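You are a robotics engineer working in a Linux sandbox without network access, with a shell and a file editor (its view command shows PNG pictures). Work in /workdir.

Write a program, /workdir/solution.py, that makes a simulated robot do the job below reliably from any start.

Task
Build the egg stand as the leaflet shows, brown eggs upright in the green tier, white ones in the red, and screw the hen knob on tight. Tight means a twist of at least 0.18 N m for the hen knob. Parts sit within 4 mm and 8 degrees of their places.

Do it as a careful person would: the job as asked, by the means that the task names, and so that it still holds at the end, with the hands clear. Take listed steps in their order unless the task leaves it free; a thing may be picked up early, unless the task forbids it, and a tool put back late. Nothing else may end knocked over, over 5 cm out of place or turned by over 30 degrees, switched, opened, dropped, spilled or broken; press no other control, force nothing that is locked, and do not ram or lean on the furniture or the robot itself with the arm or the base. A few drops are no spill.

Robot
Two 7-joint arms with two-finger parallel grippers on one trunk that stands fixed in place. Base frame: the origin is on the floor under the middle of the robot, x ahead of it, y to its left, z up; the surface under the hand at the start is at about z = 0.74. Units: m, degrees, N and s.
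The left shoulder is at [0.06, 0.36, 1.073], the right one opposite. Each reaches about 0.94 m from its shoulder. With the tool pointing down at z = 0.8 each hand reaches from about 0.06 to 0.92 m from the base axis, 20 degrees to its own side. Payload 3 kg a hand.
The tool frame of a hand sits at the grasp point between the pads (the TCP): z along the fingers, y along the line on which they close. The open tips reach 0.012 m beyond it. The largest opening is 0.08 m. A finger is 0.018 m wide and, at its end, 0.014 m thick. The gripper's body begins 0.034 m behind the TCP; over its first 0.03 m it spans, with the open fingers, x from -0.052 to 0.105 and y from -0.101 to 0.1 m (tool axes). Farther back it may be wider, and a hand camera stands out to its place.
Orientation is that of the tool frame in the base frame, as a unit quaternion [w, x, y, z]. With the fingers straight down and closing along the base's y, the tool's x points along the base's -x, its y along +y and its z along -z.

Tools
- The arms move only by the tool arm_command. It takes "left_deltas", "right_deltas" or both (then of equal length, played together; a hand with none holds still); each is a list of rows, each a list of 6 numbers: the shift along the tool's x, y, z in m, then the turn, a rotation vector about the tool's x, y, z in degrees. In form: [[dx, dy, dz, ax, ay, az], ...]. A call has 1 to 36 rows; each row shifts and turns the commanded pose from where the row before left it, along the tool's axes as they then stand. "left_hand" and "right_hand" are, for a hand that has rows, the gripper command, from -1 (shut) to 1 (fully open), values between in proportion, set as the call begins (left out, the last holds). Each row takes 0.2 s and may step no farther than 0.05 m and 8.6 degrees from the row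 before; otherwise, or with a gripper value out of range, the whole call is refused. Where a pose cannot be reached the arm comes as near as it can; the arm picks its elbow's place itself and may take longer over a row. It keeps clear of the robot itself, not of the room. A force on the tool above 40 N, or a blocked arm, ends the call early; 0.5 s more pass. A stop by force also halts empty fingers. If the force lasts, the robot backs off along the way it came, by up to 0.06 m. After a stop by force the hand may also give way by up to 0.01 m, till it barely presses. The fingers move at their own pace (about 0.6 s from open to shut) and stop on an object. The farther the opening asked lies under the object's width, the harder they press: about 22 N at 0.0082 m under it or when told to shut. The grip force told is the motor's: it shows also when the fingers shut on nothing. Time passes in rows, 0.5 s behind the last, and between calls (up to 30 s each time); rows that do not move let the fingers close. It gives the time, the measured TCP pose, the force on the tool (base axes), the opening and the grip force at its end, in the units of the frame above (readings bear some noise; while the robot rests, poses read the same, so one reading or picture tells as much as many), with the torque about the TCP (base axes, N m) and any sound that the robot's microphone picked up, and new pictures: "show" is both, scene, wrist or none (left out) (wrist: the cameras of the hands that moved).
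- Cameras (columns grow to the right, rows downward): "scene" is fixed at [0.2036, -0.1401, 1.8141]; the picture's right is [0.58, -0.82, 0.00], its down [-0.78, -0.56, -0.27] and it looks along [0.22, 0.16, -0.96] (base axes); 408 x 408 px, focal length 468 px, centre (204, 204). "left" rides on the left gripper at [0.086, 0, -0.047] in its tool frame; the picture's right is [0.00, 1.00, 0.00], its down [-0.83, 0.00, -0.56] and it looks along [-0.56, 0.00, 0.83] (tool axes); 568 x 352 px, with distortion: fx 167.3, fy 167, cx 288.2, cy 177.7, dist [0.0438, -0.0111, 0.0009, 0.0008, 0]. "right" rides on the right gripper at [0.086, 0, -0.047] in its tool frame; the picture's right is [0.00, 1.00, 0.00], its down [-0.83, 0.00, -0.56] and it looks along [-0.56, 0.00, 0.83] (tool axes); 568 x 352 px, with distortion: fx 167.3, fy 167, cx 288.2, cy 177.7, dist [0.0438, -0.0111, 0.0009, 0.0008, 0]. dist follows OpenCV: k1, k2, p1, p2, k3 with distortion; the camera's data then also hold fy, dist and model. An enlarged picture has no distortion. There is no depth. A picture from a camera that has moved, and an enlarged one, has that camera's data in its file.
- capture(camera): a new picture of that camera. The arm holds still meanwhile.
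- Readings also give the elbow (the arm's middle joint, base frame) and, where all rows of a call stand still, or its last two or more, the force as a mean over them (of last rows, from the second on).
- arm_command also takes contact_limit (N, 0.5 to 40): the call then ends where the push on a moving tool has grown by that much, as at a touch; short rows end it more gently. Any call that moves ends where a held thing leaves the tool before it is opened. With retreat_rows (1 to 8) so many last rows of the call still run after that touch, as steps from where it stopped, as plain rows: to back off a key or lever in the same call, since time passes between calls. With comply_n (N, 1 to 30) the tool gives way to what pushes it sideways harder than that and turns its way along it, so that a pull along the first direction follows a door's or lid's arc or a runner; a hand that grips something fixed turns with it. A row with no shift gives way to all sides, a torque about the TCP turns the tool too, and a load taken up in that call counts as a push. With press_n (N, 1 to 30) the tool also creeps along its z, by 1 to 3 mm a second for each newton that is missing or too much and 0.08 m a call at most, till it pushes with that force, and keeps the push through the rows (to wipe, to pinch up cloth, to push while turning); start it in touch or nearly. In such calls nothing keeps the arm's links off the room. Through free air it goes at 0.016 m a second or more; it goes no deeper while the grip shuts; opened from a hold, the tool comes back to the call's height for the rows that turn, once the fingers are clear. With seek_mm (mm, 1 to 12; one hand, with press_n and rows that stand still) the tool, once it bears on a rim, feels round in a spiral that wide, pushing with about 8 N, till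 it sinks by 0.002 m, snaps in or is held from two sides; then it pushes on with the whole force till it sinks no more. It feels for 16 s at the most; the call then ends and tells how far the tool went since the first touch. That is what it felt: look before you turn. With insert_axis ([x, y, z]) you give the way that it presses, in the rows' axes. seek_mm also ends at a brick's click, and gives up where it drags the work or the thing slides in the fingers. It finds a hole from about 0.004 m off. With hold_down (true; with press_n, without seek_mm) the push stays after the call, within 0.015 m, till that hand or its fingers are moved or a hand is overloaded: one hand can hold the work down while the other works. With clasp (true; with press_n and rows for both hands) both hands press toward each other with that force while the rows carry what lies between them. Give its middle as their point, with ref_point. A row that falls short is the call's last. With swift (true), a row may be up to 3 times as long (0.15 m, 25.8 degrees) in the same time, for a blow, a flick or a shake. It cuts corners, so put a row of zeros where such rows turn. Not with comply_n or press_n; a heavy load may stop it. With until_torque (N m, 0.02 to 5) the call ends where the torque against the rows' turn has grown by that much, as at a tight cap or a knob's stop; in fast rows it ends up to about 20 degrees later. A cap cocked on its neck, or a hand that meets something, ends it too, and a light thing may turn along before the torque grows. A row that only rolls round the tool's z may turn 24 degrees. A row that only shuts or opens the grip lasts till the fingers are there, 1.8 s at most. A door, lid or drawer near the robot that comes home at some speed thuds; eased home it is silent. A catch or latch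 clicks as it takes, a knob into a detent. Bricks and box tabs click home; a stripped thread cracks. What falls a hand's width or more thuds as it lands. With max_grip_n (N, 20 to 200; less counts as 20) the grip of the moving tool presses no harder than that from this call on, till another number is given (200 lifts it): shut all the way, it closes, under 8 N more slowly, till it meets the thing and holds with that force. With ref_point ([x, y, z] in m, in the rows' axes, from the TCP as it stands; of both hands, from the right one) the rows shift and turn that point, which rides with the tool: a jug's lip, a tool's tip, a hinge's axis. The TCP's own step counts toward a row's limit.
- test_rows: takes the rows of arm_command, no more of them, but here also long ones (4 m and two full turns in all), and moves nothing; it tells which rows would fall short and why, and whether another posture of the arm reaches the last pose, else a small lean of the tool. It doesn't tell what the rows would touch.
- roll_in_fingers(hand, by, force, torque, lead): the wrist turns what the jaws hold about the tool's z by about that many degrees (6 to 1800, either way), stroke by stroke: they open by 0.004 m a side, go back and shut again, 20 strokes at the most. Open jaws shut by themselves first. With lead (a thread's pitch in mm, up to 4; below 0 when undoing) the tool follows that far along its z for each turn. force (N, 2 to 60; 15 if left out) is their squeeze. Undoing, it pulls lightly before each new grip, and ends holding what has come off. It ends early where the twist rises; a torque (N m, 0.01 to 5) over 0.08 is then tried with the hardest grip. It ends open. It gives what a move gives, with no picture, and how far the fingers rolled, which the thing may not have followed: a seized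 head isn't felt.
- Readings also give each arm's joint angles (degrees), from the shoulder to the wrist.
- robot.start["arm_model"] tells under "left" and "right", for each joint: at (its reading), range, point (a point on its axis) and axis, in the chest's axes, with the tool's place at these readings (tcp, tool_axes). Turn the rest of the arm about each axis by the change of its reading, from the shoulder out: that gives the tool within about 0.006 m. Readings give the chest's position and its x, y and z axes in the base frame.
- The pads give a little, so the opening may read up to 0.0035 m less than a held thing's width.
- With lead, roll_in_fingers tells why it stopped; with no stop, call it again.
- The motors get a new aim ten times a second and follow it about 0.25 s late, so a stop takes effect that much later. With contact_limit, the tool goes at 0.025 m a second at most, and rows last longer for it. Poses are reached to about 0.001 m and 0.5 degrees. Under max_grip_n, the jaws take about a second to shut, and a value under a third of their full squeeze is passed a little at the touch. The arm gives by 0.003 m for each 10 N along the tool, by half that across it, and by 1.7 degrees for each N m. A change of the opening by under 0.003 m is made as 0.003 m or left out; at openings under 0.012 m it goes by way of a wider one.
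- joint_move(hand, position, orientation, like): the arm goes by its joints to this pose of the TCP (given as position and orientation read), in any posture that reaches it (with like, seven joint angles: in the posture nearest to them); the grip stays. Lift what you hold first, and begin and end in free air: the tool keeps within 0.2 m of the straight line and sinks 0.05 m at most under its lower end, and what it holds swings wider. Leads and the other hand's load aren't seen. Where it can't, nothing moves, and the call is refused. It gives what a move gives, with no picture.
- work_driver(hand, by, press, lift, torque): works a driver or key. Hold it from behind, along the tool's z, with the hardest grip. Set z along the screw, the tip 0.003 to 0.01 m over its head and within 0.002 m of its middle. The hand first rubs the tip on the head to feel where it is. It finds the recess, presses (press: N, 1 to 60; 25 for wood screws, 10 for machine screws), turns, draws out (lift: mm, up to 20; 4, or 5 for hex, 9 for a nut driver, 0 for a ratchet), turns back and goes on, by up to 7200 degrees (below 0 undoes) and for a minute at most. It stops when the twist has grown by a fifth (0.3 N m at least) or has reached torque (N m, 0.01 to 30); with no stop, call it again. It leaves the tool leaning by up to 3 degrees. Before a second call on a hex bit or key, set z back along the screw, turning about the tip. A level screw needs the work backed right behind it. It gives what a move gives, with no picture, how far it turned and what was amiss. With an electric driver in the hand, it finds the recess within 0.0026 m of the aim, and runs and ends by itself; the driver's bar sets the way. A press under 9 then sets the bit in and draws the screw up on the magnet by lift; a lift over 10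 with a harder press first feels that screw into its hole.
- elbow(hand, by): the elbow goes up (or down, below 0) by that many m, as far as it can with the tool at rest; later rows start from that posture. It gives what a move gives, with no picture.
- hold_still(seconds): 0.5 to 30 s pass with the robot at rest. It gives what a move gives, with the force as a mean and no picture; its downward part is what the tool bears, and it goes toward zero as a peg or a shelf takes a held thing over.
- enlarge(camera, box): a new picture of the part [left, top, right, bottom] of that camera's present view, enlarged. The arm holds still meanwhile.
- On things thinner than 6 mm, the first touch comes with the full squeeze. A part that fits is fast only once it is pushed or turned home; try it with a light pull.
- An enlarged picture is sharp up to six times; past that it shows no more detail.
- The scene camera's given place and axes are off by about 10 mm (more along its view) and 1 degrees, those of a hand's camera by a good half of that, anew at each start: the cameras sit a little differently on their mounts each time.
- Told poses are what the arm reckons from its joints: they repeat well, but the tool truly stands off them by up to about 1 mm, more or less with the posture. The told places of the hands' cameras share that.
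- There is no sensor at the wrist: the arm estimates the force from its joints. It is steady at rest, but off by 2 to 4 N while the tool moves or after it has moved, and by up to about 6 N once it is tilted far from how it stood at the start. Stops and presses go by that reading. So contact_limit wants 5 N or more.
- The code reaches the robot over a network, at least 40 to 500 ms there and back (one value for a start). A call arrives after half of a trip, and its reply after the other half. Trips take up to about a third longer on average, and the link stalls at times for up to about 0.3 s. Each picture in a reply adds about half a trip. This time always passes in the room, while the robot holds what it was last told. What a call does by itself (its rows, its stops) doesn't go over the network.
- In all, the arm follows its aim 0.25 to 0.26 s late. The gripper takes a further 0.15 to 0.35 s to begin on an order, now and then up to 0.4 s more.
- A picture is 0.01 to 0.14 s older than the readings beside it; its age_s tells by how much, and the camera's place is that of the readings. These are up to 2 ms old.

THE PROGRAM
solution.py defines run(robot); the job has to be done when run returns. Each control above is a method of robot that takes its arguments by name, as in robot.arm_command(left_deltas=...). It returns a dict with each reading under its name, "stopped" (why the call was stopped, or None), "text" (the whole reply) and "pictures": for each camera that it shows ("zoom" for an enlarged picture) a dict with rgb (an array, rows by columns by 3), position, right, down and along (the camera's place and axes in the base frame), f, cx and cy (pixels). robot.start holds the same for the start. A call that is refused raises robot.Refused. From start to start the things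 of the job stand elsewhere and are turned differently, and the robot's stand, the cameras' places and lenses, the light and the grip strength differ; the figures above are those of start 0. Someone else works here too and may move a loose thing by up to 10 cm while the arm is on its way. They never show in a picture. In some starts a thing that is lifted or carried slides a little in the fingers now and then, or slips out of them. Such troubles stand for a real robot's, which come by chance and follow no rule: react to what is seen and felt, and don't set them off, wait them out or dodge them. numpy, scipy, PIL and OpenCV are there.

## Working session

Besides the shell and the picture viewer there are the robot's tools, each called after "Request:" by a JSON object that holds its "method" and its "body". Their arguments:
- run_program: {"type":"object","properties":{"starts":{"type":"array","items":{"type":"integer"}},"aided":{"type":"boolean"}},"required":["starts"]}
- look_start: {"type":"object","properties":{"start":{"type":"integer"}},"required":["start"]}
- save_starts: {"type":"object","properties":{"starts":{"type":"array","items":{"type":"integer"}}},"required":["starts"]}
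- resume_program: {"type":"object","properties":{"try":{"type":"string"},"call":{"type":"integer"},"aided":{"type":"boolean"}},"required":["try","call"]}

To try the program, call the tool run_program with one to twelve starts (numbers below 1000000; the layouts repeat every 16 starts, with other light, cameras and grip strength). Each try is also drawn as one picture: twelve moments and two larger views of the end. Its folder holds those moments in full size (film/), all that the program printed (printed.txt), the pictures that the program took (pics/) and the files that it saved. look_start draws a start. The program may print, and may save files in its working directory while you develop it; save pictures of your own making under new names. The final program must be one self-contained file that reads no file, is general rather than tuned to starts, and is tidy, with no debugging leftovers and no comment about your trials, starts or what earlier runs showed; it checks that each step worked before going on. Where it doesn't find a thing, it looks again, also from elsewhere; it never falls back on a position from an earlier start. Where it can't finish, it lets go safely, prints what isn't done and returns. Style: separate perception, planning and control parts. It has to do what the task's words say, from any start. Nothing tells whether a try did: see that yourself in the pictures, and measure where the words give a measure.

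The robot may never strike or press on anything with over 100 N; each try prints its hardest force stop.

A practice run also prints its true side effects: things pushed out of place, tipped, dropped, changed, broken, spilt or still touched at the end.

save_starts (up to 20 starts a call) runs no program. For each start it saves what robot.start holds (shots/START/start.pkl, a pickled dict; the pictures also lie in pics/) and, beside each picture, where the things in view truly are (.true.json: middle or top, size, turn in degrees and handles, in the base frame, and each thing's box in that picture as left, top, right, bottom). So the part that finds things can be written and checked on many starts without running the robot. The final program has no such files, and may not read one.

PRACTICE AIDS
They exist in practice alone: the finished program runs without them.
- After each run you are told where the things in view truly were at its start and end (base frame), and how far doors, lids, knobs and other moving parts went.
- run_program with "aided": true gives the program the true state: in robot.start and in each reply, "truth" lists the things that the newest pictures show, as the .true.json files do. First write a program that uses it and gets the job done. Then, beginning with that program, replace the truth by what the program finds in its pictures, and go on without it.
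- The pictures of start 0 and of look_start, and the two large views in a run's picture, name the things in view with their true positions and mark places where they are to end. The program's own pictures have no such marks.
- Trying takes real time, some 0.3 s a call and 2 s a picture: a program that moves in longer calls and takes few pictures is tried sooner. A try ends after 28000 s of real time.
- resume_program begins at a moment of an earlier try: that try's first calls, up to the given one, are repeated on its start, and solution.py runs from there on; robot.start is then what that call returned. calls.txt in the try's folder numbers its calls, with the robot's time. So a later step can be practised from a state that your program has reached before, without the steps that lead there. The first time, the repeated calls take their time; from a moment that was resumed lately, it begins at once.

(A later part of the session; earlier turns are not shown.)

```bash
cd /workdir; cat src/20_perception.py
```

```text
# ======================================================================================
# Perception: pictures, and fitting models to them
# ======================================================================================

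# Bands of warmth (red over green; 0 on the board, 1 on the table) and the softness of their ends.
COLOURS = {"green": (-99, -2, 1.5), "dark": (-2.5, 0.8, 0.8), "white": (-2, -0.4, 0.4), "cream": (-0.5, 0.5, 0.5),
           "bare": (-0.4, 2.2, 0.4), "brown": (1.45, 4.2, 0.5), "red": (3.8, 99, 1.5)}

# How far a thing may be expected to shift along (m) and turn about (radians) the three axes.
FREE = np.array([0.02, 0.02, 0.02, 0.5, 0.5, 0.5])
LEVEL = np.array([0.02, 0.02, 0.02, 1e-4, 1e-4, 0.5])
SLIDING = np.array([0.02, 0.02, 3e-4, 1e-4, 1e-4, 0.1])
SHIFTING = np.array([0.02, 0.02, 1e-4, 1e-4, 1e-4, 1e-4])
IN_HAND = np.array([2e-3, 5e-4, 3e-3, 0.03, 0.03, 0.06])
ON_POST = np.array([1e-3, 1e-3, 3e-3, 0.04, 0.04, 0.08])
MOUNT_FREEDOM = np.array([0.01, 0.01, 0.01, 0.02, 0.02, 0.02])


@dataclass(eq=False)
class Thing:
    shape: Shape
    pose: np.ndarray
    colour: str = ""
    score: float = 0.0

    @property
    def middle(self):
        return apply(self.pose, self.shape.middle)

    @property
    def points(self):
        return apply(self.pose, self.shape.points)

    def moved(self, pose):
        return Thing(self.shape, pose, self.colour, self.score)


@dataclass(eq=False)
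class Camera:
    """Where a hand's camera truly sits in the tool frame, and how warm board and table look to it."""
    mount: np.ndarray
    doubt: float = 8 * MM
    board_warmth: float = 0.0
    table_warmth: float = 0.0


class Sight:
    """The geometry of a pinhole camera."""

    def __init__(self, pose, f=500.0, centre=(0.0, 0.0)):
        self.pose, self.f, self.centre = pose, f, np.array(centre)

    @property
    def eye(self):
        return self.pose[:3, 3]

    def project(self, points):
        local = (points - self.eye) @ self.pose[:3, :3]
        return self.centre + self.f * local[..., :2] / np.maximum(local[..., 2:], 5 * MM)

    def scale(self, point):
        """Pixels to the millimetre at a point."""
        return self.f * MM / np.linalg.norm(point - self.eye)

    def across(self, points, ways):
        """The direction in the picture that crosses an outline at each of its points."""
        along = self.project(points + ways * 0.1 * MM) - self.project(points)
        return along[:, ::-1] * (1, -1) / (np.linalg.norm(along, axis=1, keepdims=True) + 1e-9)

    def hidden(self, points, things):
        """Which of the points lie behind one of the things."""
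        hidden = np.zeros(len(points), bool)
        pixels, length = self.project(points), np.linalg.norm(points - self.eye, axis=1)
        for thing in things:
            shape, reach = thing.shape, thing.middle - self.eye
            passing = reach @ reach - ((points - self.eye) @ reach / length) ** 2 < shape.radius ** 2
            near = np.flatnonzero(passing & ~hidden)
            if not len(near):
                continue
            height = shape.normals @ apply(invert(thing.pose), self.eye) - shape.levels
            front = np.flatnonzero(height > 0)
            corners = self.project(apply(thing.pose, shape.faces[front]))
            low, high, x, y = corners.min(1), corners.max(1), pixels[near, :1], pixels[near, 1:]
            i, j = np.nonzero((x > low[:, 0]) & (x < high[:, 0]) & (y > low[:, 1]) & (y < high[:, 1]))
            i, face = near[i], front[j]
            a = corners[j] - pixels[i, None]
            b = np.roll(a, -1, 1)
            inside = (a[..., 0] * b[..., 1] - a[..., 1] * b[..., 0] <= 1e-6).all(1)
            approach = ((self.eye - points[i]) @ thing.pose[:3, :3] * shape.normals[face]).sum(1)
            hidden[i[inside & (height[face] < approach * (1 - MM / length[i]))]] = True
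        return hidden


class View(Sight):
    """One picture without distortion, with the tool pose and opening at which it was taken."""

    def __init__(self, picture, camera, tool, opening):
        super().__init__(None, picture["f"], (picture["cx"] - 0.5, picture["cy"] - 0.5))
        self.camera, self.tool, self.opening = camera, tool, opening
        rgb = picture["rgb"].astype(np.float32)
        if "dist" in picture:
            told, plain = (np.array([[self.f, 0, self.centre[0]], [0, fy, self.centre[1]], [0, 0, 1]])
                           for fy in (picture["fy"], self.f))
            maps = cv2.initUndistortRectifyMap(told, np.array(picture["dist"], float), None, plain,
                                               rgb.shape[1::-1], cv2.CV_32FC1)
            rgb = cv2.remap(rgb, *maps, cv2.INTER_CUBIC, borderMode=cv2.BORDER_REPLICATE)
        self.rgb = cv2.GaussianBlur(np.clip(rgb, 0, 255), (0, 0), 0.7)
        self.warmth = np.log((self.rgb[..., 0] + 4) / (self.rgb[..., 1] + 4))
        self.dark_level = 0.5 * np.percentile(self.rgb[::4, ::4, 1], 70)
        self.place()

    def place(self):
        """Takes the camera's present mount, and masks the fingers and the picture's rim."""
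        self.pose = self.tool @ self.camera.mount
        self.clear = np.zeros(self.rgb.shape[:2], np.uint8)
        self.clear[3:-3, 3:-3] = 1
        for corners in hand_in_view(self.opening, self.camera.doubt):
            pixels = np.clip(self.project(apply(self.tool, corners)), -9000, 9000)
            cv2.fillConvexPoly(self.clear, cv2.convexHull(pixels.astype(np.int32)), 0)

    def shows(self, pixels):
        column, row = np.moveaxis(np.round(pixels).astype(int), -1, 0)
        return self.clear[np.clip(row, 0, self.clear.shape[0] - 1), np.clip(column, 0, self.clear.shape[1] - 1)] > 0

    def sees(self, points):
        return self.shows(self.project(points))

    def exposed(self, thing, others):
        """The share of a thing that is in the picture and behind none of the others."""
        points = thing.points[::len(thing.shape.points) // 30]
        return np.mean(self.sees(points) & ~self.hidden(points, [other for other in others if other is not thing]))

    def sample(self, image, pixels):
        """Values at pixel positions that are arranged in rows and columns."""
        return cv2.remap(image, pixels.astype(np.float32), None, cv2.INTER_LINEAR, borderMode=cv2.BORDER_REPLICATE)

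    def tones(self, points):
        """Warmth and brightness at the points, and where these can be trusted."""
        pixels = self.project(points)
        rgb = self.sample(self.rgb, pixels)
        return self.sample(self.warmth, pixels), rgb[..., 1], self.shows(pixels) & (rgb[..., 0] < 251)

    def colour(self, name, points):
        """How surely the points show the named colour, and where that can be told."""
        def above(value, limit, softness):
            return np.clip(0.5 + (value - limit) / softness, 0, 1)

        warmth, light, seen = self.tones(points)
        warmth = (warmth - self.camera.board_warmth) / (self.camera.table_warmth - self.camera.board_warmth)
        low, high, softness = COLOURS[name]
        dark = above(self.dark_level, light, 20)
        shade = {"dark": dark, "white": 1 - dark}.get(name, 1)
        return above(warmth, low, softness) * above(high, warmth, softness) * shade, seen

    @cached_property
    def grain(self):
        """Strength and direction (as a doubled angle) of the edges near each pixel."""
        rgb = cv2.GaussianBlur(self.rgb, (0, 0), self.f / 600)
        level = cv2.blur(rgb, (9, 9)) + 25
        dx, dy = (cv2.Sobel(rgb, cv2.CV_32F, *axis, scale=0.25) / level for axis in ((1, 0), (0, 1)))
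        dx, dy = (2.3 * change - 1.3 * change.mean(2, keepdims=True) for change in (dx, dy))
        xx, yy, xy = (dx * dx).mean(2), (dy * dy).mean(2), (dx * dy).mean(2)
        grain = np.dstack([xx - yy, 2 * xy]) / (xx + yy + 0.07 ** 2)[..., None]
        return cv2.GaussianBlur(grain, (0, 0), self.f / 250)

    def outline(self, thing, others=(), creases=False, count=120):
        """Points, in the thing's frame, on the edges that this picture should show, with their directions."""
        shape = thing.shape
        first, second = (shape.normals @ apply(invert(thing.pose), self.eye) > shape.levels)[shape.sides].T
        edges = shape.edges[(first != second) | (creases & shape.sharp & first)]
        pixels = self.project(apply(thing.pose, edges))
        length = np.linalg.norm(pixels[:, 1] - pixels[:, 0], axis=1)
        total = np.cumsum(length)
        marks = np.arange(1, length.sum(), max(3, length.sum() / count))
        edge = np.searchsorted(total, marks)
        ways = edges[edge, 1] - edges[edge, 0]
        points = edges[edge, 1] - ways * ((total[edge] - marks) / length[edge])[:, None]
        seen = self.shows(self.project(apply(thing.pose, points)))
        seen[seen] = ~self.hidden(apply(thing.pose, points[seen]), others if shape is EGG else [thing, *others])
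        return points[seen], ways[seen] / np.linalg.norm(ways[seen], axis=1, keepdims=True)

    def match(self, points, ways, reach):
        """Seeks an edge within `reach` pixels of each outline point.

        Returns its offset in pixels, how clear it is, and how a shift of the point changes the offset.
        """
        pixels, across = self.project(points), self.across(points, ways)
        steps = np.arange(-reach - 2, reach + 3)
        lines = pixels[:, None] + steps[:, None] * across[:, None]
        side = across[:, None, ::-1] * (1, -1)
        colours = sum(self.sample(self.rgb, lines + k * side) for k in (-1, 0, 1)) / 3
        change = (colours[:, 2:] - colours[:, :-2]) / (colours.mean(1, keepdims=True) + 25)
        light = change.mean(2, keepdims=True)
        strength = np.sqrt(light[..., 0] ** 2 + 3 * ((change - light) ** 2).sum(2))
        before, middle, after, steps = strength[:, :-2], strength[:, 1:-1], strength[:, 2:], steps[2:-2]
        clarity = (middle > before) * (middle >= after) * self.shows(lines[:, 2:-2]) * middle / (middle + 0.08)
        best = np.arange(len(points)), np.argmax(clarity * np.exp(-(steps / reach) ** 2), 1)
        bend = np.maximum(2 * middle[best] - before[best] - after[best], 1e-6)
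        offset = steps[best[1]] + np.clip(0.5 * (after[best] - before[best]) / bend, -0.5, 0.5)
        slope = np.column_stack([self.f * across, -(across * (pixels - self.centre)).sum(1)]) @ self.pose[:3, :3].T
        return offset, clarity[best], slope / ((points - self.eye) @ self.pose[:3, 2:3])


def hand_in_view(opening, margin):
    """Corner points, in the tool frame, of the convex parts of the hand that its camera sees."""
    def prism(*sections):
        return np.array([(sx * (x * MM + margin), y, z * MM) for x, ys, z in sections for sx in (-1, 1) for y in ys])

    def span(side, inner, outer):
        return side * (opening / 2 + inner * MM - margin), side * (opening / 2 + outer * MM + margin)

    parts = [prism((14, (-0.11, 0.11), -33), (22, (-0.11, 0.11), -52))]
    for side in (-1, 1):
        parts.append(prism((9, span(side, 0, 14.5), 12 + margin / MM), (9, span(side, 0, 16), -7)))
        parts.append(prism((9, span(side, 1, 16), -7), (11.5, span(side, 6, 27), -34)))
    return parts


def nudged(pose, shift, swing, pivot):
    """A pose after a small shift and a small turn about a pivot."""
    rotation = turn(swing)
    return make_pose(pivot + shift + rotation @ (pose[:3, 3] - pivot), rotation @ pose[:3, :3])


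def fit(things, views, others=(), reaches=(5, 3, 2, 1), freedom=None, cameras=(), count=120, axes=np.eye(3)):
    """Moves the things, and the given cameras, till the outlines lie on edges in the pictures.

    `reaches` are the distances, in mm, over which edges are sought in each round.
    `freedom` tells for each thing how far it may move along and about `axes`.
    """
    freedom = np.concatenate([*(freedom or [FREE] * len(things)), *[MOUNT_FREEDOM] * len(cameras)])
    moved = np.zeros(len(freedom))
    for reach in reaches:
        outlines = []
        for view, (number, thing) in product(views, enumerate(things)):
            scale, rest = view.scale(thing.middle), [other for other in (*things, *others) if other is not thing]
            points, ways = view.outline(thing, rest, reach <= 2 and scale > 1.2, count)
            if len(points) > 5:
                outlines.append((view, number, points, ways, int(max(2, round(reach * scale)))))
        for _ in range(2 if outlines else 0):
            blocks = []
            for view, number, points, ways, pixels in outlines:
                thing = things[number]
                points = apply(thing.pose, points)
                offset, clarity, slope = view.match(points, ways @ thing.pose[:3, :3].T, pixels)
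                rows = np.zeros((len(points), len(freedom) // 6, 2, 3))
                rows[:, number] = np.stack([slope, np.cross(points - thing.middle, slope)], 1) @ axes
                if view.camera in cameras:
                    rows[:, len(things) + cameras.index(view.camera)] = -np.stack(
                        [slope, np.cross(points - view.eye, slope)], 1) @ view.tool[:3, :3]
                blocks.append((rows.reshape(len(points), -1), offset, clarity, np.full(len(points), 0.3 + 0.2 * pixels)))
            rows, offset, clarity, spread = map(np.concatenate, zip(*blocks))
            step = np.zeros(len(freedom))
            for _ in range(4):
                weight = clarity / (1 + ((offset - rows @ step) / spread) ** 2) ** 2 / spread ** 2 / 8
                step = np.linalg.solve((rows.T * weight) @ rows + np.diag(freedom ** -2.0),
                                       rows.T @ (weight * offset) - moved / freedom ** 2)
            moved += step
            for thing, part in zip(things, step.reshape(-1, 2, 3)):
                shift, swing, axis = *(part @ axes.T), thing.pose[:3, 2]
                thing.pose = nudged(thing.pose, shift, swing - (thing.shape in ROUND) * (swing @ axis) * axis, thing.middle)
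            for camera, part in zip(cameras, step.reshape(-1, 2, 3)[len(things):]):
                camera.mount = nudged(camera.mount, *part, camera.mount[:3, 3])
            for view in views if cameras else ():
                view.place()


def share_of_colour(colour, points, views):
    """Share of the pictures in which the points, arranged in rows and columns, show a colour."""
    total, count = np.zeros(points.shape[:2], np.float32), np.full(points.shape[:2], 0.3, np.float32)
    for view in views:
        value, seen = view.colour(colour, points)
        total += seen * value
        count += seen
    return total / count


def agreement(thing, views, others=()):
    """How well the pictures bear out a thing's outline and colour, from 0 to about 1."""
    others = [other for other in others if other is not thing]
    edges, count, tinted, spots = 0.0, 10, 0.7, 1
    inner = (0.3 * thing.middle + 0.7 * thing.points)[::len(thing.shape.points) // 40]
    for view in views:
        scale = view.scale(thing.middle)
        points, ways = view.outline(thing, others, scale > 1.2 and thing.shape is not HEN)
        if len(points) > 5:
            offset, clarity, _ = view.match(apply(thing.pose, points), ways @ thing.pose[:3, :3].T, int(2 + scale))
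            edges += np.sum(np.minimum(clarity / 0.4, 1) * np.exp(-(offset / (0.7 + 0.5 * scale)) ** 2))
            count += len(points)
            if thing.colour in ("white", "brown"):
                value, seen = view.colour(thing.colour, inner[None])
                seen &= ~view.hidden(inner, others)
                tinted, spots = tinted + value[seen].sum(), spots + seen.sum()
    return edges / count * min(1, 0.4 + tinted / spots)
```

```bash
cd /workdir; cat src/25_finding.py
```

```text
# ======================================================================================
# Perception: finding the things and keeping track of them
# ======================================================================================

TABLE = 0.74
SURE = 0.55


def leaning(tilts, yaws, rolls=(0,)):
    return [about("z", yaw) @ about("y", lean) @ about("z", roll) for lean, yaw, roll in product(tilts, yaws, rolls)]


COLLAR_RESTS = [np.eye(3), *leaning([35, 60], range(0, 360, 45)), *leaning([90], range(0, 180, 20))]
RESTS = {SHORT_COLLAR: COLLAR_RESTS, LONG_COLLAR: COLLAR_RESTS,
         EGG: [np.eye(3), *leaning([45], range(0, 360, 60)), *leaning([90], range(0, 360, 40))],
         HEN: [*leaning([0], range(0, 360, 30)), *leaning([90], range(0, 360, 20), (90, 270)),
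               *leaning([90], range(0, 360, 30), (0, 45, 135, 180, 225, 315))]}
SHAPES_OF_COLOUR = {"white": (EGG, HEN), "brown": (EGG, SHORT_COLLAR, LONG_COLLAR)}


class Floorplan:
    """A grid over a part of the table."""
    STEP = 4 * MM

    def __init__(self, low=(0.16, -0.56), high=(1.14, 0.86)):
        self.x, self.y = np.meshgrid(*(np.arange(a, b, self.STEP) for a, b in zip(low, high)), indexing="ij")

    @classmethod
    def round(cls, point, radius):
        return cls(point[:2] - radius, point[:2] + radius)

    def at(self, z):
        return np.dstack([self.x, self.y, np.full(self.x.shape, z)])

    def locate(self, shape, evidence, z, yaws, allowed=True):
        """The level pose in which the shape's footprint stands out most from the evidence round it."""
        best, size = (-np.inf, None), 2 * int(shape.radius / self.STEP) + 15
        for yaw in yaws:
            footprint = np.zeros((size, size), np.uint8)
            cells = np.round((shape.points @ about("z", yaw).T)[:, :2] / self.STEP).astype(int) + size // 2
            footprint[cells[:, 0], cells[:, 1]] = 1
            footprint = cv2.morphologyEx(footprint, cv2.MORPH_CLOSE, np.ones((3, 3)))
            border = cv2.dilate(footprint, np.ones((11, 11))) - footprint
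            contrast = allowed * cv2.filter2D(evidence, -1, footprint / footprint.sum() - border / border.sum(),
                                              borderType=cv2.BORDER_CONSTANT)
            cell = np.unravel_index(np.argmax(contrast), contrast.shape)
            if contrast[cell] > best[0]:
                best = contrast[cell], make_pose((self.x[cell], self.y[cell], z), about("z", yaw))
        return best[1]

    def peaks(self, evidence, z, least):
        evidence = cv2.GaussianBlur(evidence, (0, 0), 6 * MM / self.STEP, borderType=cv2.BORDER_CONSTANT)
        cells = (evidence >= ndimage.maximum_filter(evidence, 7)) & (evidence > least)
        return list(zip(evidence[cells], self.at(z)[cells]))


def edge_support(thing, shifts, views):
    """For each shift of the thing, how many edges of the right direction lie near its outline."""
    total, count = np.zeros(len(shifts)), 10
    for view in views:
        points, ways = view.outline(thing, count=50)
        if len(points) > 5:
            points = apply(thing.pose, points)
            x, y = view.across(points, ways @ thing.pose[:3, :3].T).T
            slide = view.project(thing.middle + shifts) - view.project(thing.middle)
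            grain = view.sample(view.grain, view.project(points) + slide[:, None])
            total += grain.reshape(len(shifts), -1) @ np.column_stack([x * x - y * y, 2 * x * y]).ravel()
            count += len(points)
    return total / count


def best_fit(guesses, views, others, reaches=(4, 3, 2, 1), freedom=FREE, axes=np.eye(3)):
    """Fits each guess at a thing and returns the one that the pictures bear out best."""
    for thing in guesses:
        fit([thing], views, others, reaches, [freedom], axes=axes)
        thing.score = agreement(thing, views, others)
    return max(guesses, key=lambda thing: thing.score)


def upside_down(thing):
    flip = make_pose(thing.shape.middle, about("y", 180)) @ make_pose(-thing.shape.middle)
    return thing.moved(thing.pose @ flip)


def clashes(thing, other):
    """Whether two parts claim the same room."""
    return np.linalg.norm(thing.middle - other.middle) < 0.85 * (CORE[thing.shape] + CORE[other.shape])


class Scene:
    """What is known of the table: board, leaflet, foot, the parts on the stand and the loose ones."""

    def __init__(self, views, cameras):
        self.seats = leaflet_order()
        self.loose, self.cameras = [], cameras
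        plan, top = Floorplan(), TABLE + BOARD_SIZE[2] * MM
        self.board = self.find_board(plan, top, views)
        near = (np.abs(self.on_board(plan.at(top)))[..., :2] < (0.24, 0.47)).all(2)
        self.foot = Thing(FOOT, plan.locate(FOOT, share_of_colour("dark", plan.at(top), views), top, [0], near))
        fit([self.board, self.foot], views, (), (25, 18, 12, 8, 5), [LEVEL] * 2, self.cameras, 200)
        for view in views:
            view.camera.doubt = 1.5 * MM
            view.place()
        self.loose = [self.locate_tier(shape, plan, views) for shape in TIERS]
        self.calibrate(views, (6, 4, 3, 2))
        self.leaflet = self.find_leaflet(plan, views)
        self.clutter = self.find_clutter(plan, views)

    # ---- the board and what stands round it

    def find_board(self, plan, top, views):
        def warmth(camera, points, percentile=50):
            tones = [view.tones(points) for view in views if view.camera is camera]
            return np.percentile(np.concatenate([value[seen] for value, _, seen in tones]), percentile)

        for camera in self.cameras:
            camera.table_warmth = warmth(camera, plan.at(TABLE), 80)
            camera.board_warmth = camera.table_warmth - 0.12
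        cream, white = (share_of_colour(colour, plan.at(top), views) for colour in ("cream", "white"))
        pose = plan.locate(BOARD, cream, top, range(-24, 25, 3))
        near = np.linalg.norm(plan.at(top) - pose[:3, 3], axis=2) < 0.08
        pose = plan.locate(BOARD, cream + white, top, heading(pose) + np.arange(-3, 4), near)
        beside = np.concatenate([Floorplan((-0.14, y), (0.2, y + 0.06)).at(TABLE - top) for y in (-0.47, 0.41)], 1)
        for camera in self.cameras:
            camera.board_warmth = warmth(camera, apply(pose, Floorplan((-0.14, -0.15), (0.14, 0.37)).at(0)))
            camera.table_warmth = max(warmth(camera, apply(pose, beside)), camera.board_warmth + 0.08)
        return Thing(BOARD, pose)

    def find_leaflet(self, plan, views):
        behind = (np.abs(self.on_board(plan.at(TABLE)) - (0.35, 0, 0))[..., :2] < (0.11, 0.3)).all(2)
        white = share_of_colour("white", plan.at(TABLE), views)
        leaflet = Thing(LEAFLET, plan.locate(LEAFLET_HEM, white, TABLE, range(-24, 25, 3), behind))
        fit([leaflet], views, [self.foot], (20, 12, 8, 5), [SLIDING], count=200)
        return leaflet

    def find_clutter(self, plan, views):
        """Points a hand's width over whatever covers the table beside the board."""
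        ground, local = plan.at(TABLE), self.on_board(plan.at(TABLE))
        seen = sum(view.tones(ground)[2] for view in views) >= 2
        covered = seen & (share_of_colour("bare", ground, views) < 0.15)
        covered = ndimage.binary_opening(covered, np.ones((15, 15)))
        covered &= (np.abs(local[..., 1]) > 0.42) & (local[..., 0] > -0.12)
        rim = covered & ~ndimage.binary_erosion(covered)
        return np.concatenate([plan.at(TABLE + rise)[rim] for rise in np.arange(0.01, 0.08, 0.01)]
                              + [plan.at(TABLE + 0.08)[::2, ::2][covered[::2, ::2]]])

    def calibrate(self, views, reaches):
        """Fits the cameras' mounts together with the large things."""
        things = [self.board, self.foot, *(thing for thing in self.loose if thing.shape in TIERS)]
        fit(things, views, [thing for thing in self.loose if thing not in things], reaches,
            [LEVEL] * len(things), self.cameras, 200)

    def on_board(self, points):
        return apply(invert(self.board.pose), points)

    @cached_property
    def board_heights(self):
        """Height over the board's top on a millimetre grid, and the grid's middle."""
        x, y = np.abs(np.meshgrid(np.arange(-170, 171), np.arange(-400, 401), indexing="ij"))
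        height = np.where((x < BOARD_SIZE[0] / 2) & (y < BOARD_SIZE[1] / 2), 0, -BOARD_SIZE[2])
        for tray_x, tray_y in TRAYS:
            x, y = np.abs(np.meshgrid(np.arange(-170, 171) - tray_x, np.arange(-400, 401) - tray_y, indexing="ij"))
            solid = (x < TRAY_SIZE[0] / 2) & (y < TRAY_SIZE[1] / 2) & (np.hypot(x, y - HOLE_OFFSET) > HOLE_RADIUS)
            height[solid] = TRAY_SIZE[2]
        return height * MM, np.array([170, 400])

    def ground(self, points):
        """Height of the table, the board or a tray under the points."""
        height, middle = self.board_heights
        local = (points[..., :2] - self.board.pose[:2, 3]) @ self.board.pose[:2, :2]
        cells = np.clip(np.round(local / MM).astype(int) + middle, 0, 2 * middle)
        return self.board.pose[2, 3] + height[cells[..., 0], cells[..., 1]]

    # ---- what is where

    @property
    def stack(self):
        return [seat.thing for seat in self.seats if seat.thing]

    def things(self, without=None):
        return [thing for thing in (self.board, self.leaflet, self.foot, *self.stack, *self.loose) if thing is not without]

    def around(self, point, without=None):
        return [thing for thing in self.things(without) if np.linalg.norm(thing.middle - point) < 0.15 + thing.shape.radius]

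    def seated(self, seat):
        """A part as it would sit in its seat."""
        twist = heading(invert(self.foot.pose) @ seat.tier.thing.pose) if seat.tier and seat.tier.thing else 0
        return Thing(seat.shape, self.foot.pose @ make_pose(rotation=about("z", twist)) @ seat.pose, seat.colour)

    def like(self, model):
        return [thing for thing in self.loose if (thing.shape, thing.colour) == (model.shape, model.colour)]

    def lacking(self, model):
        """How many parts of this kind are neither on the stand nor known to lie loose."""
        empty = [seat for seat in self.seats if (seat.shape, seat.colour) == (model.shape, model.colour) and not seat.thing]
        return len(empty) - len(self.like(model))

    def from_post(self, point):
        return np.linalg.norm((point - self.foot.pose[:3, 3])[..., :2], axis=-1)

    # ---- the loose parts

    def locate_tier(self, shape, plan, views):
        top = self.board.pose[2, 3]
        evidence = share_of_colour(TIERS[shape], plan.at(top + 4 * MM), views)
        return Thing(shape, plan.locate(shape, evidence, top, range(0, 90, 6)), TIERS[shape])

    def guesses(self, shape, colour, spot, views, resting=True):
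        """The three likeliest poses of a part near a spot; if resting, it bears on the ground."""
        side = np.arange(-15, 16, 3) * MM
        across = np.array(list(product(side, side, [0])))
        found = []
        for rotation in RESTS[shape]:
            thing = Thing(shape, make_pose(spot - rotation @ shape.middle, rotation), colour)
            if resting:
                points = apply(thing.pose, shape.corners[::3]) + across[:, None]
                rest = (self.ground(points) - points[..., 2]).max(1)
                shifts = np.concatenate([across + np.outer(rest + rise * MM, UP) for rise in (-3, 0, 4)])
            else:
                shifts = np.concatenate([across + UP * rise for rise in side])
            support = edge_support(thing, shifts, views)
            thing.pose, thing.score = shifted(thing.pose, shifts[np.argmax(support)]), support.max()
            found.append(thing)
        return sorted(found, key=lambda thing: -thing.score)[:3]

    def identify(self, spot, colour, views, resting=True):
        """The part of this colour, in the pose, that best explains the pictures at a spot."""
        views = sorted((view for view in views if view.sees(spot)), key=lambda view: -view.scale(spot))[:5]
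        best = None
        for shape in SHAPES_OF_COLOUR[colour]:
            thing = best_fit(self.guesses(shape, colour, spot, views, resting), views, self.around(spot))
            if best is None or thing.score > best.score:
                best = thing
            if best.shape is EGG and best.score > 0.7:
                break
        return best

    def refit(self, thing, views):
        """Fits a loose part anew, also as the things that it is easily taken for."""
        guesses = [thing.moved(thing.pose)]
        if thing.shape is EGG and tilt(thing.pose) > 30:
            guesses.append(upside_down(thing))
        best = best_fit(guesses, views, self.around(thing.middle, thing))
        thing.pose, thing.score = best.pose, best.score
        self.settle(thing)

    def settle(self, thing):
        """Takes out the small errors of a part that must be bearing on the ground."""
        if thing.shape in COLLARS and tilt(thing.pose) > 120:
            thing.pose = upside_down(thing).pose
        base = thing.pose[:3, 3]
        if tilt(thing.pose) < 4 and base[2] < self.ground(base) + 3 * MM:
            level = about("z", heading(thing.pose))
            thing.pose = make_pose(thing.middle - level @ thing.shape.middle, level)
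        points = thing.points
        gap = (points[:, 2] - self.ground(points)).min()
        if abs(gap) < 2.5 * MM and np.ptp(self.ground(points)) < MM:
            thing.pose = shifted(thing.pose, -UP * gap)

    def spots(self, plan, views):
        """Places that show a part's colour in most pictures, the likeliest first."""
        spots = []
        for colour, rise in product(SHAPES_OF_COLOUR, (0.053, 0.035, 0.017)):
            points = plan.at(TABLE + rise)
            local, by_leaflet = self.on_board(points), apply(invert(self.leaflet.pose), points)
            room = points[..., 2] - self.ground(points) > (0.02 if colour == "white" and rise > 0.02 else 0.005)
            room &= (by_leaflet[..., 0] < -0.098 + 0.36 * rise) | (np.abs(by_leaflet[..., 1]) > 0.215)
            room &= (local[..., 0] > -0.2) & (sum(view.sees(points) for view in views) >= 2)
            peaks = plan.peaks(room * share_of_colour(colour, points, views), TABLE + rise, 0.4)
            spots += [(value + 5 * rise, spot, colour) for value, spot in peaks]
        return [(spot, colour) for _, spot, colour in sorted(spots, key=lambda spot: -spot[0])]

    def in_sight(self, thing, views):
        others = [other for other in self.around(thing.middle) if other is not self.board]
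        return sum(view.exposed(thing, others) > 0.65 for view in views) >= 2

    @property
    def complete(self):
        return len(self.stack) + len(self.loose) == len(self.seats)

    def update(self, views, plan):
        """Checks the loose parts that the pictures show, and looks for those that are lacking."""
        seen = [thing for thing in self.loose if self.in_sight(thing, views)]
        for thing in seen:
            self.refit(thing, views)
        doubtful = [thing for thing in seen if thing.score < 0.65]
        self.loose = [thing for thing in self.loose if thing not in doubtful]
        if self.complete:
            return
        found = [thing for thing in doubtful if thing.score > SURE]
        for shape, colour in TIERS.items():
            if self.lacking(Thing(shape, None, colour)) > 0:
                tier = self.locate_tier(shape, plan, views)
                found.append(best_fit([tier], views, self.around(tier.middle), (6, 4, 3, 2)))
        for spot, colour in self.spots(plan, views):
            sure = [thing for thing in (*self.stack, *self.loose, *found) if thing.score > 0.65 or thing not in found]
            if not any(np.linalg.norm((spot - thing.middle)[:2]) < CORE[thing.shape] + 4 * MM for thing in sure):
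                found.append(self.identify(spot, colour, views))
        for thing in sorted(found, key=lambda thing: -thing.score):
            if thing.score > SURE and not any(clashes(thing, other) for other in (*self.stack, *self.loose)):
                self.admit(thing, seen)

    def admit(self, thing, seen):
        """Adds a part. If that makes one too many, it stands for one that is not in sight: it was moved."""
        if self.lacking(thing) <= 0:
            unseen = [other for other in self.like(thing) if other not in seen]
            if not unseen or thing.score < 0.65:
                return
            self.loose.remove(min(unseen, key=lambda other: np.linalg.norm(other.middle - thing.middle)))
        self.settle(thing)
        self.loose.append(thing)
        seen.append(thing)

    def confirm(self, thing, view, earlier):
        """Refines a part's pose with a close picture. Returns whether the part still is where it was."""
        others = self.around(thing.middle, thing)
        closer = best_fit([thing.moved(thing.pose)], [view, *earlier], others, (3, 2, 1, 1))
        self.settle(closer)
        if agreement(closer, [view], others) < 0.45 or np.linalg.norm(closer.middle - thing.middle) > 4 * MM:
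            return False
        thing.pose = closer.pose
        return True

    def find_in_hand(self, load, view):
        """A held part as the picture shows it, in the tool frame; or None."""
        def slid(shift, degrees):
            return load.moved(view.tool @ make_pose(shift, about("y", degrees)) @ load.pose)

        axes, others = view.tool[:3, :3], self.around(view.tool[:3, 3])
        best = best_fit([slid(0, 0)], [view], others, (3, 2, 1, 1), IN_HAND, axes)
        if best.score < 0.7:
            guesses = [slid(-axes[2] * drop * MM, degrees) for drop, degrees in product((0, 5, 10), (-16, -8, 0, 8, 16))]
            wider = best_fit(guesses, [view], others, (4, 3, 2, 1), 2 * IN_HAND, axes)
            best = wider if wider.score > best.score + 0.05 else best
        return best.moved(invert(view.tool) @ best.pose) if best.score > 0.45 else None

    # ---- the stand

    def follow_foot(self, views, others=(), search=False):
        """Fits the foot anew and carries the stack along. Returns whether the pictures bear it out."""
        others = [*self.around(self.foot.middle, self.foot), *others]
        foot = best_fit([self.foot.moved(self.foot.pose)], views, others, (4, 3, 2, 1), SHIFTING)
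        steady = foot.score > 0.5 and distance(foot.pose, self.foot.pose) < 3 * MM
        if search and not (steady and self.stack):
            pose, others = foot.pose, [thing for thing in others if thing not in self.stack]
            if foot.score < 0.6:
                plan, z = Floorplan.round(pose[:3, 3], 0.2), pose[2, 3]
                pose = plan.locate(FOOT, share_of_colour("dark", plan.at(z + 6 * MM), views), z, [heading(pose)])
            foot = max(foot, self.fit_foot(pose, views, others), key=lambda thing: thing.score)
            steady = foot.score > 0.45
        if steady:
            for thing in self.stack:
                thing.pose = foot.pose @ invert(self.foot.pose) @ thing.pose
            self.foot.pose, self.foot.score = foot.pose, foot.score
        return steady

    def fit_foot(self, pose, views, others):
        """The foot near a pose, with the heading that its square post, or a tier on it, shows."""
        turned = [self.foot.moved(pose @ make_pose(rotation=about("z", yaw))) for yaw in range(-45, 45, 15)]
        foot = best_fit(turned, views, others, (8, 5, 3, 2, 1), SLIDING)
        tiers = [seat for seat in self.seats if seat.thing and seat.shape in TIERS]
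        if tiers:
            turned = [Thing(tiers[-1].shape, foot.pose @ make_pose(rotation=about("z", yaw)) @ tiers[-1].pose)
                      for yaw in range(-45, 45, 6)]
            tier = best_fit(turned, views, others, freedom=ON_POST)
            foot.pose = make_pose(foot.pose[:3, 3], about("z", heading(tier.pose)))
            foot.score = max(foot.score, tier.score)
        return foot

    def follow_tier(self, seat, views, others=()):
        tier = seat.thing
        fitted = best_fit([tier.moved(tier.pose)], views, [*self.around(tier.middle, tier), *others], freedom=ON_POST)
        if fitted.score > 0.5 and tilt(fitted.pose) < 5:
            tier.pose = fitted.pose

    def look_for_seated(self, seat, views):
        """The seat's part, if the pictures show it in the seat or above it."""
        model = self.seated(seat)
        others = self.around(model.middle, seat.thing)
        if seat.shape is EGG:
            thing = best_fit([(seat.thing or model).moved((seat.thing or model).pose)], views, others, (5, 4, 3, 2, 1, 1))
            if thing.score < 0.65:
                guesses = self.guesses(EGG, seat.colour, model.middle + UP * 6 * MM, views, resting=False)
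                thing = max(thing, best_fit(guesses, views, others), key=lambda thing: thing.score)
        else:
            shifts = np.outer(np.arange(0, STUD_TOP - seat.pose[2, 3], 2 * MM), UP)
            guesses = [model.moved(model.pose)]
            for yaw in range(0, 360, 20) if seat.shape is HEN else [0]:
                guess = model.moved(model.pose @ make_pose(rotation=about("z", yaw)))
                support = edge_support(guess, shifts, views)
                guesses.append(Thing(seat.shape, shifted(guess.pose, shifts[np.argmax(support)]), seat.colour, support.max()))
            guesses[1:] = sorted(guesses[1:], key=lambda guess: -guess.score)[:3]
            thing = best_fit(guesses, views, others, freedom=ON_POST * (1, 1, 1, 1, 1, 4 if seat.shape is HEN else 1))
        return thing if thing.score > 0.5 else None

    def sits(self, thing, seat):
        """Whether a part is in its seat. The hen counts as soon as it stands on the stud."""
        offset = thing.middle - self.seated(seat).middle
        if seat.shape is HEN:
            return self.from_post(thing.pose[:3, 3]) < 3 * MM and -3 * MM < offset[2] < 11 * MM and tilt(thing.pose) < 8
        if seat.shape is EGG:
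            return np.linalg.norm(offset[:2]) < 3.2 * MM and abs(offset[2]) < 5 * MM and tilt(thing.pose) < 5.5
        return np.linalg.norm(offset) < 3.5 * MM

    def review_stand(self, views, served):
        """Checks the tiers, the eggs and the seat last served. What sits badly counts as loose again."""
        for seat in self.seats:
            filled = bool(seat.thing)
            if filled and seat.shape in TIERS:
                self.follow_tier(seat, views)
            elif seat is served or (filled and seat.shape in (EGG, HEN) and self.in_sight(seat.thing, views)):
                middle = self.seated(seat).middle
                self.loose = [thing for thing in self.loose if thing not in self.like(seat)
                              or np.linalg.norm((thing.middle - middle)[:2]) > 0.015]
                thing = self.look_for_seated(seat, views)
                seat.thing = thing if thing and self.sits(thing, seat) else None
                if thing and not seat.thing:
                    self.loose.append(thing)
```

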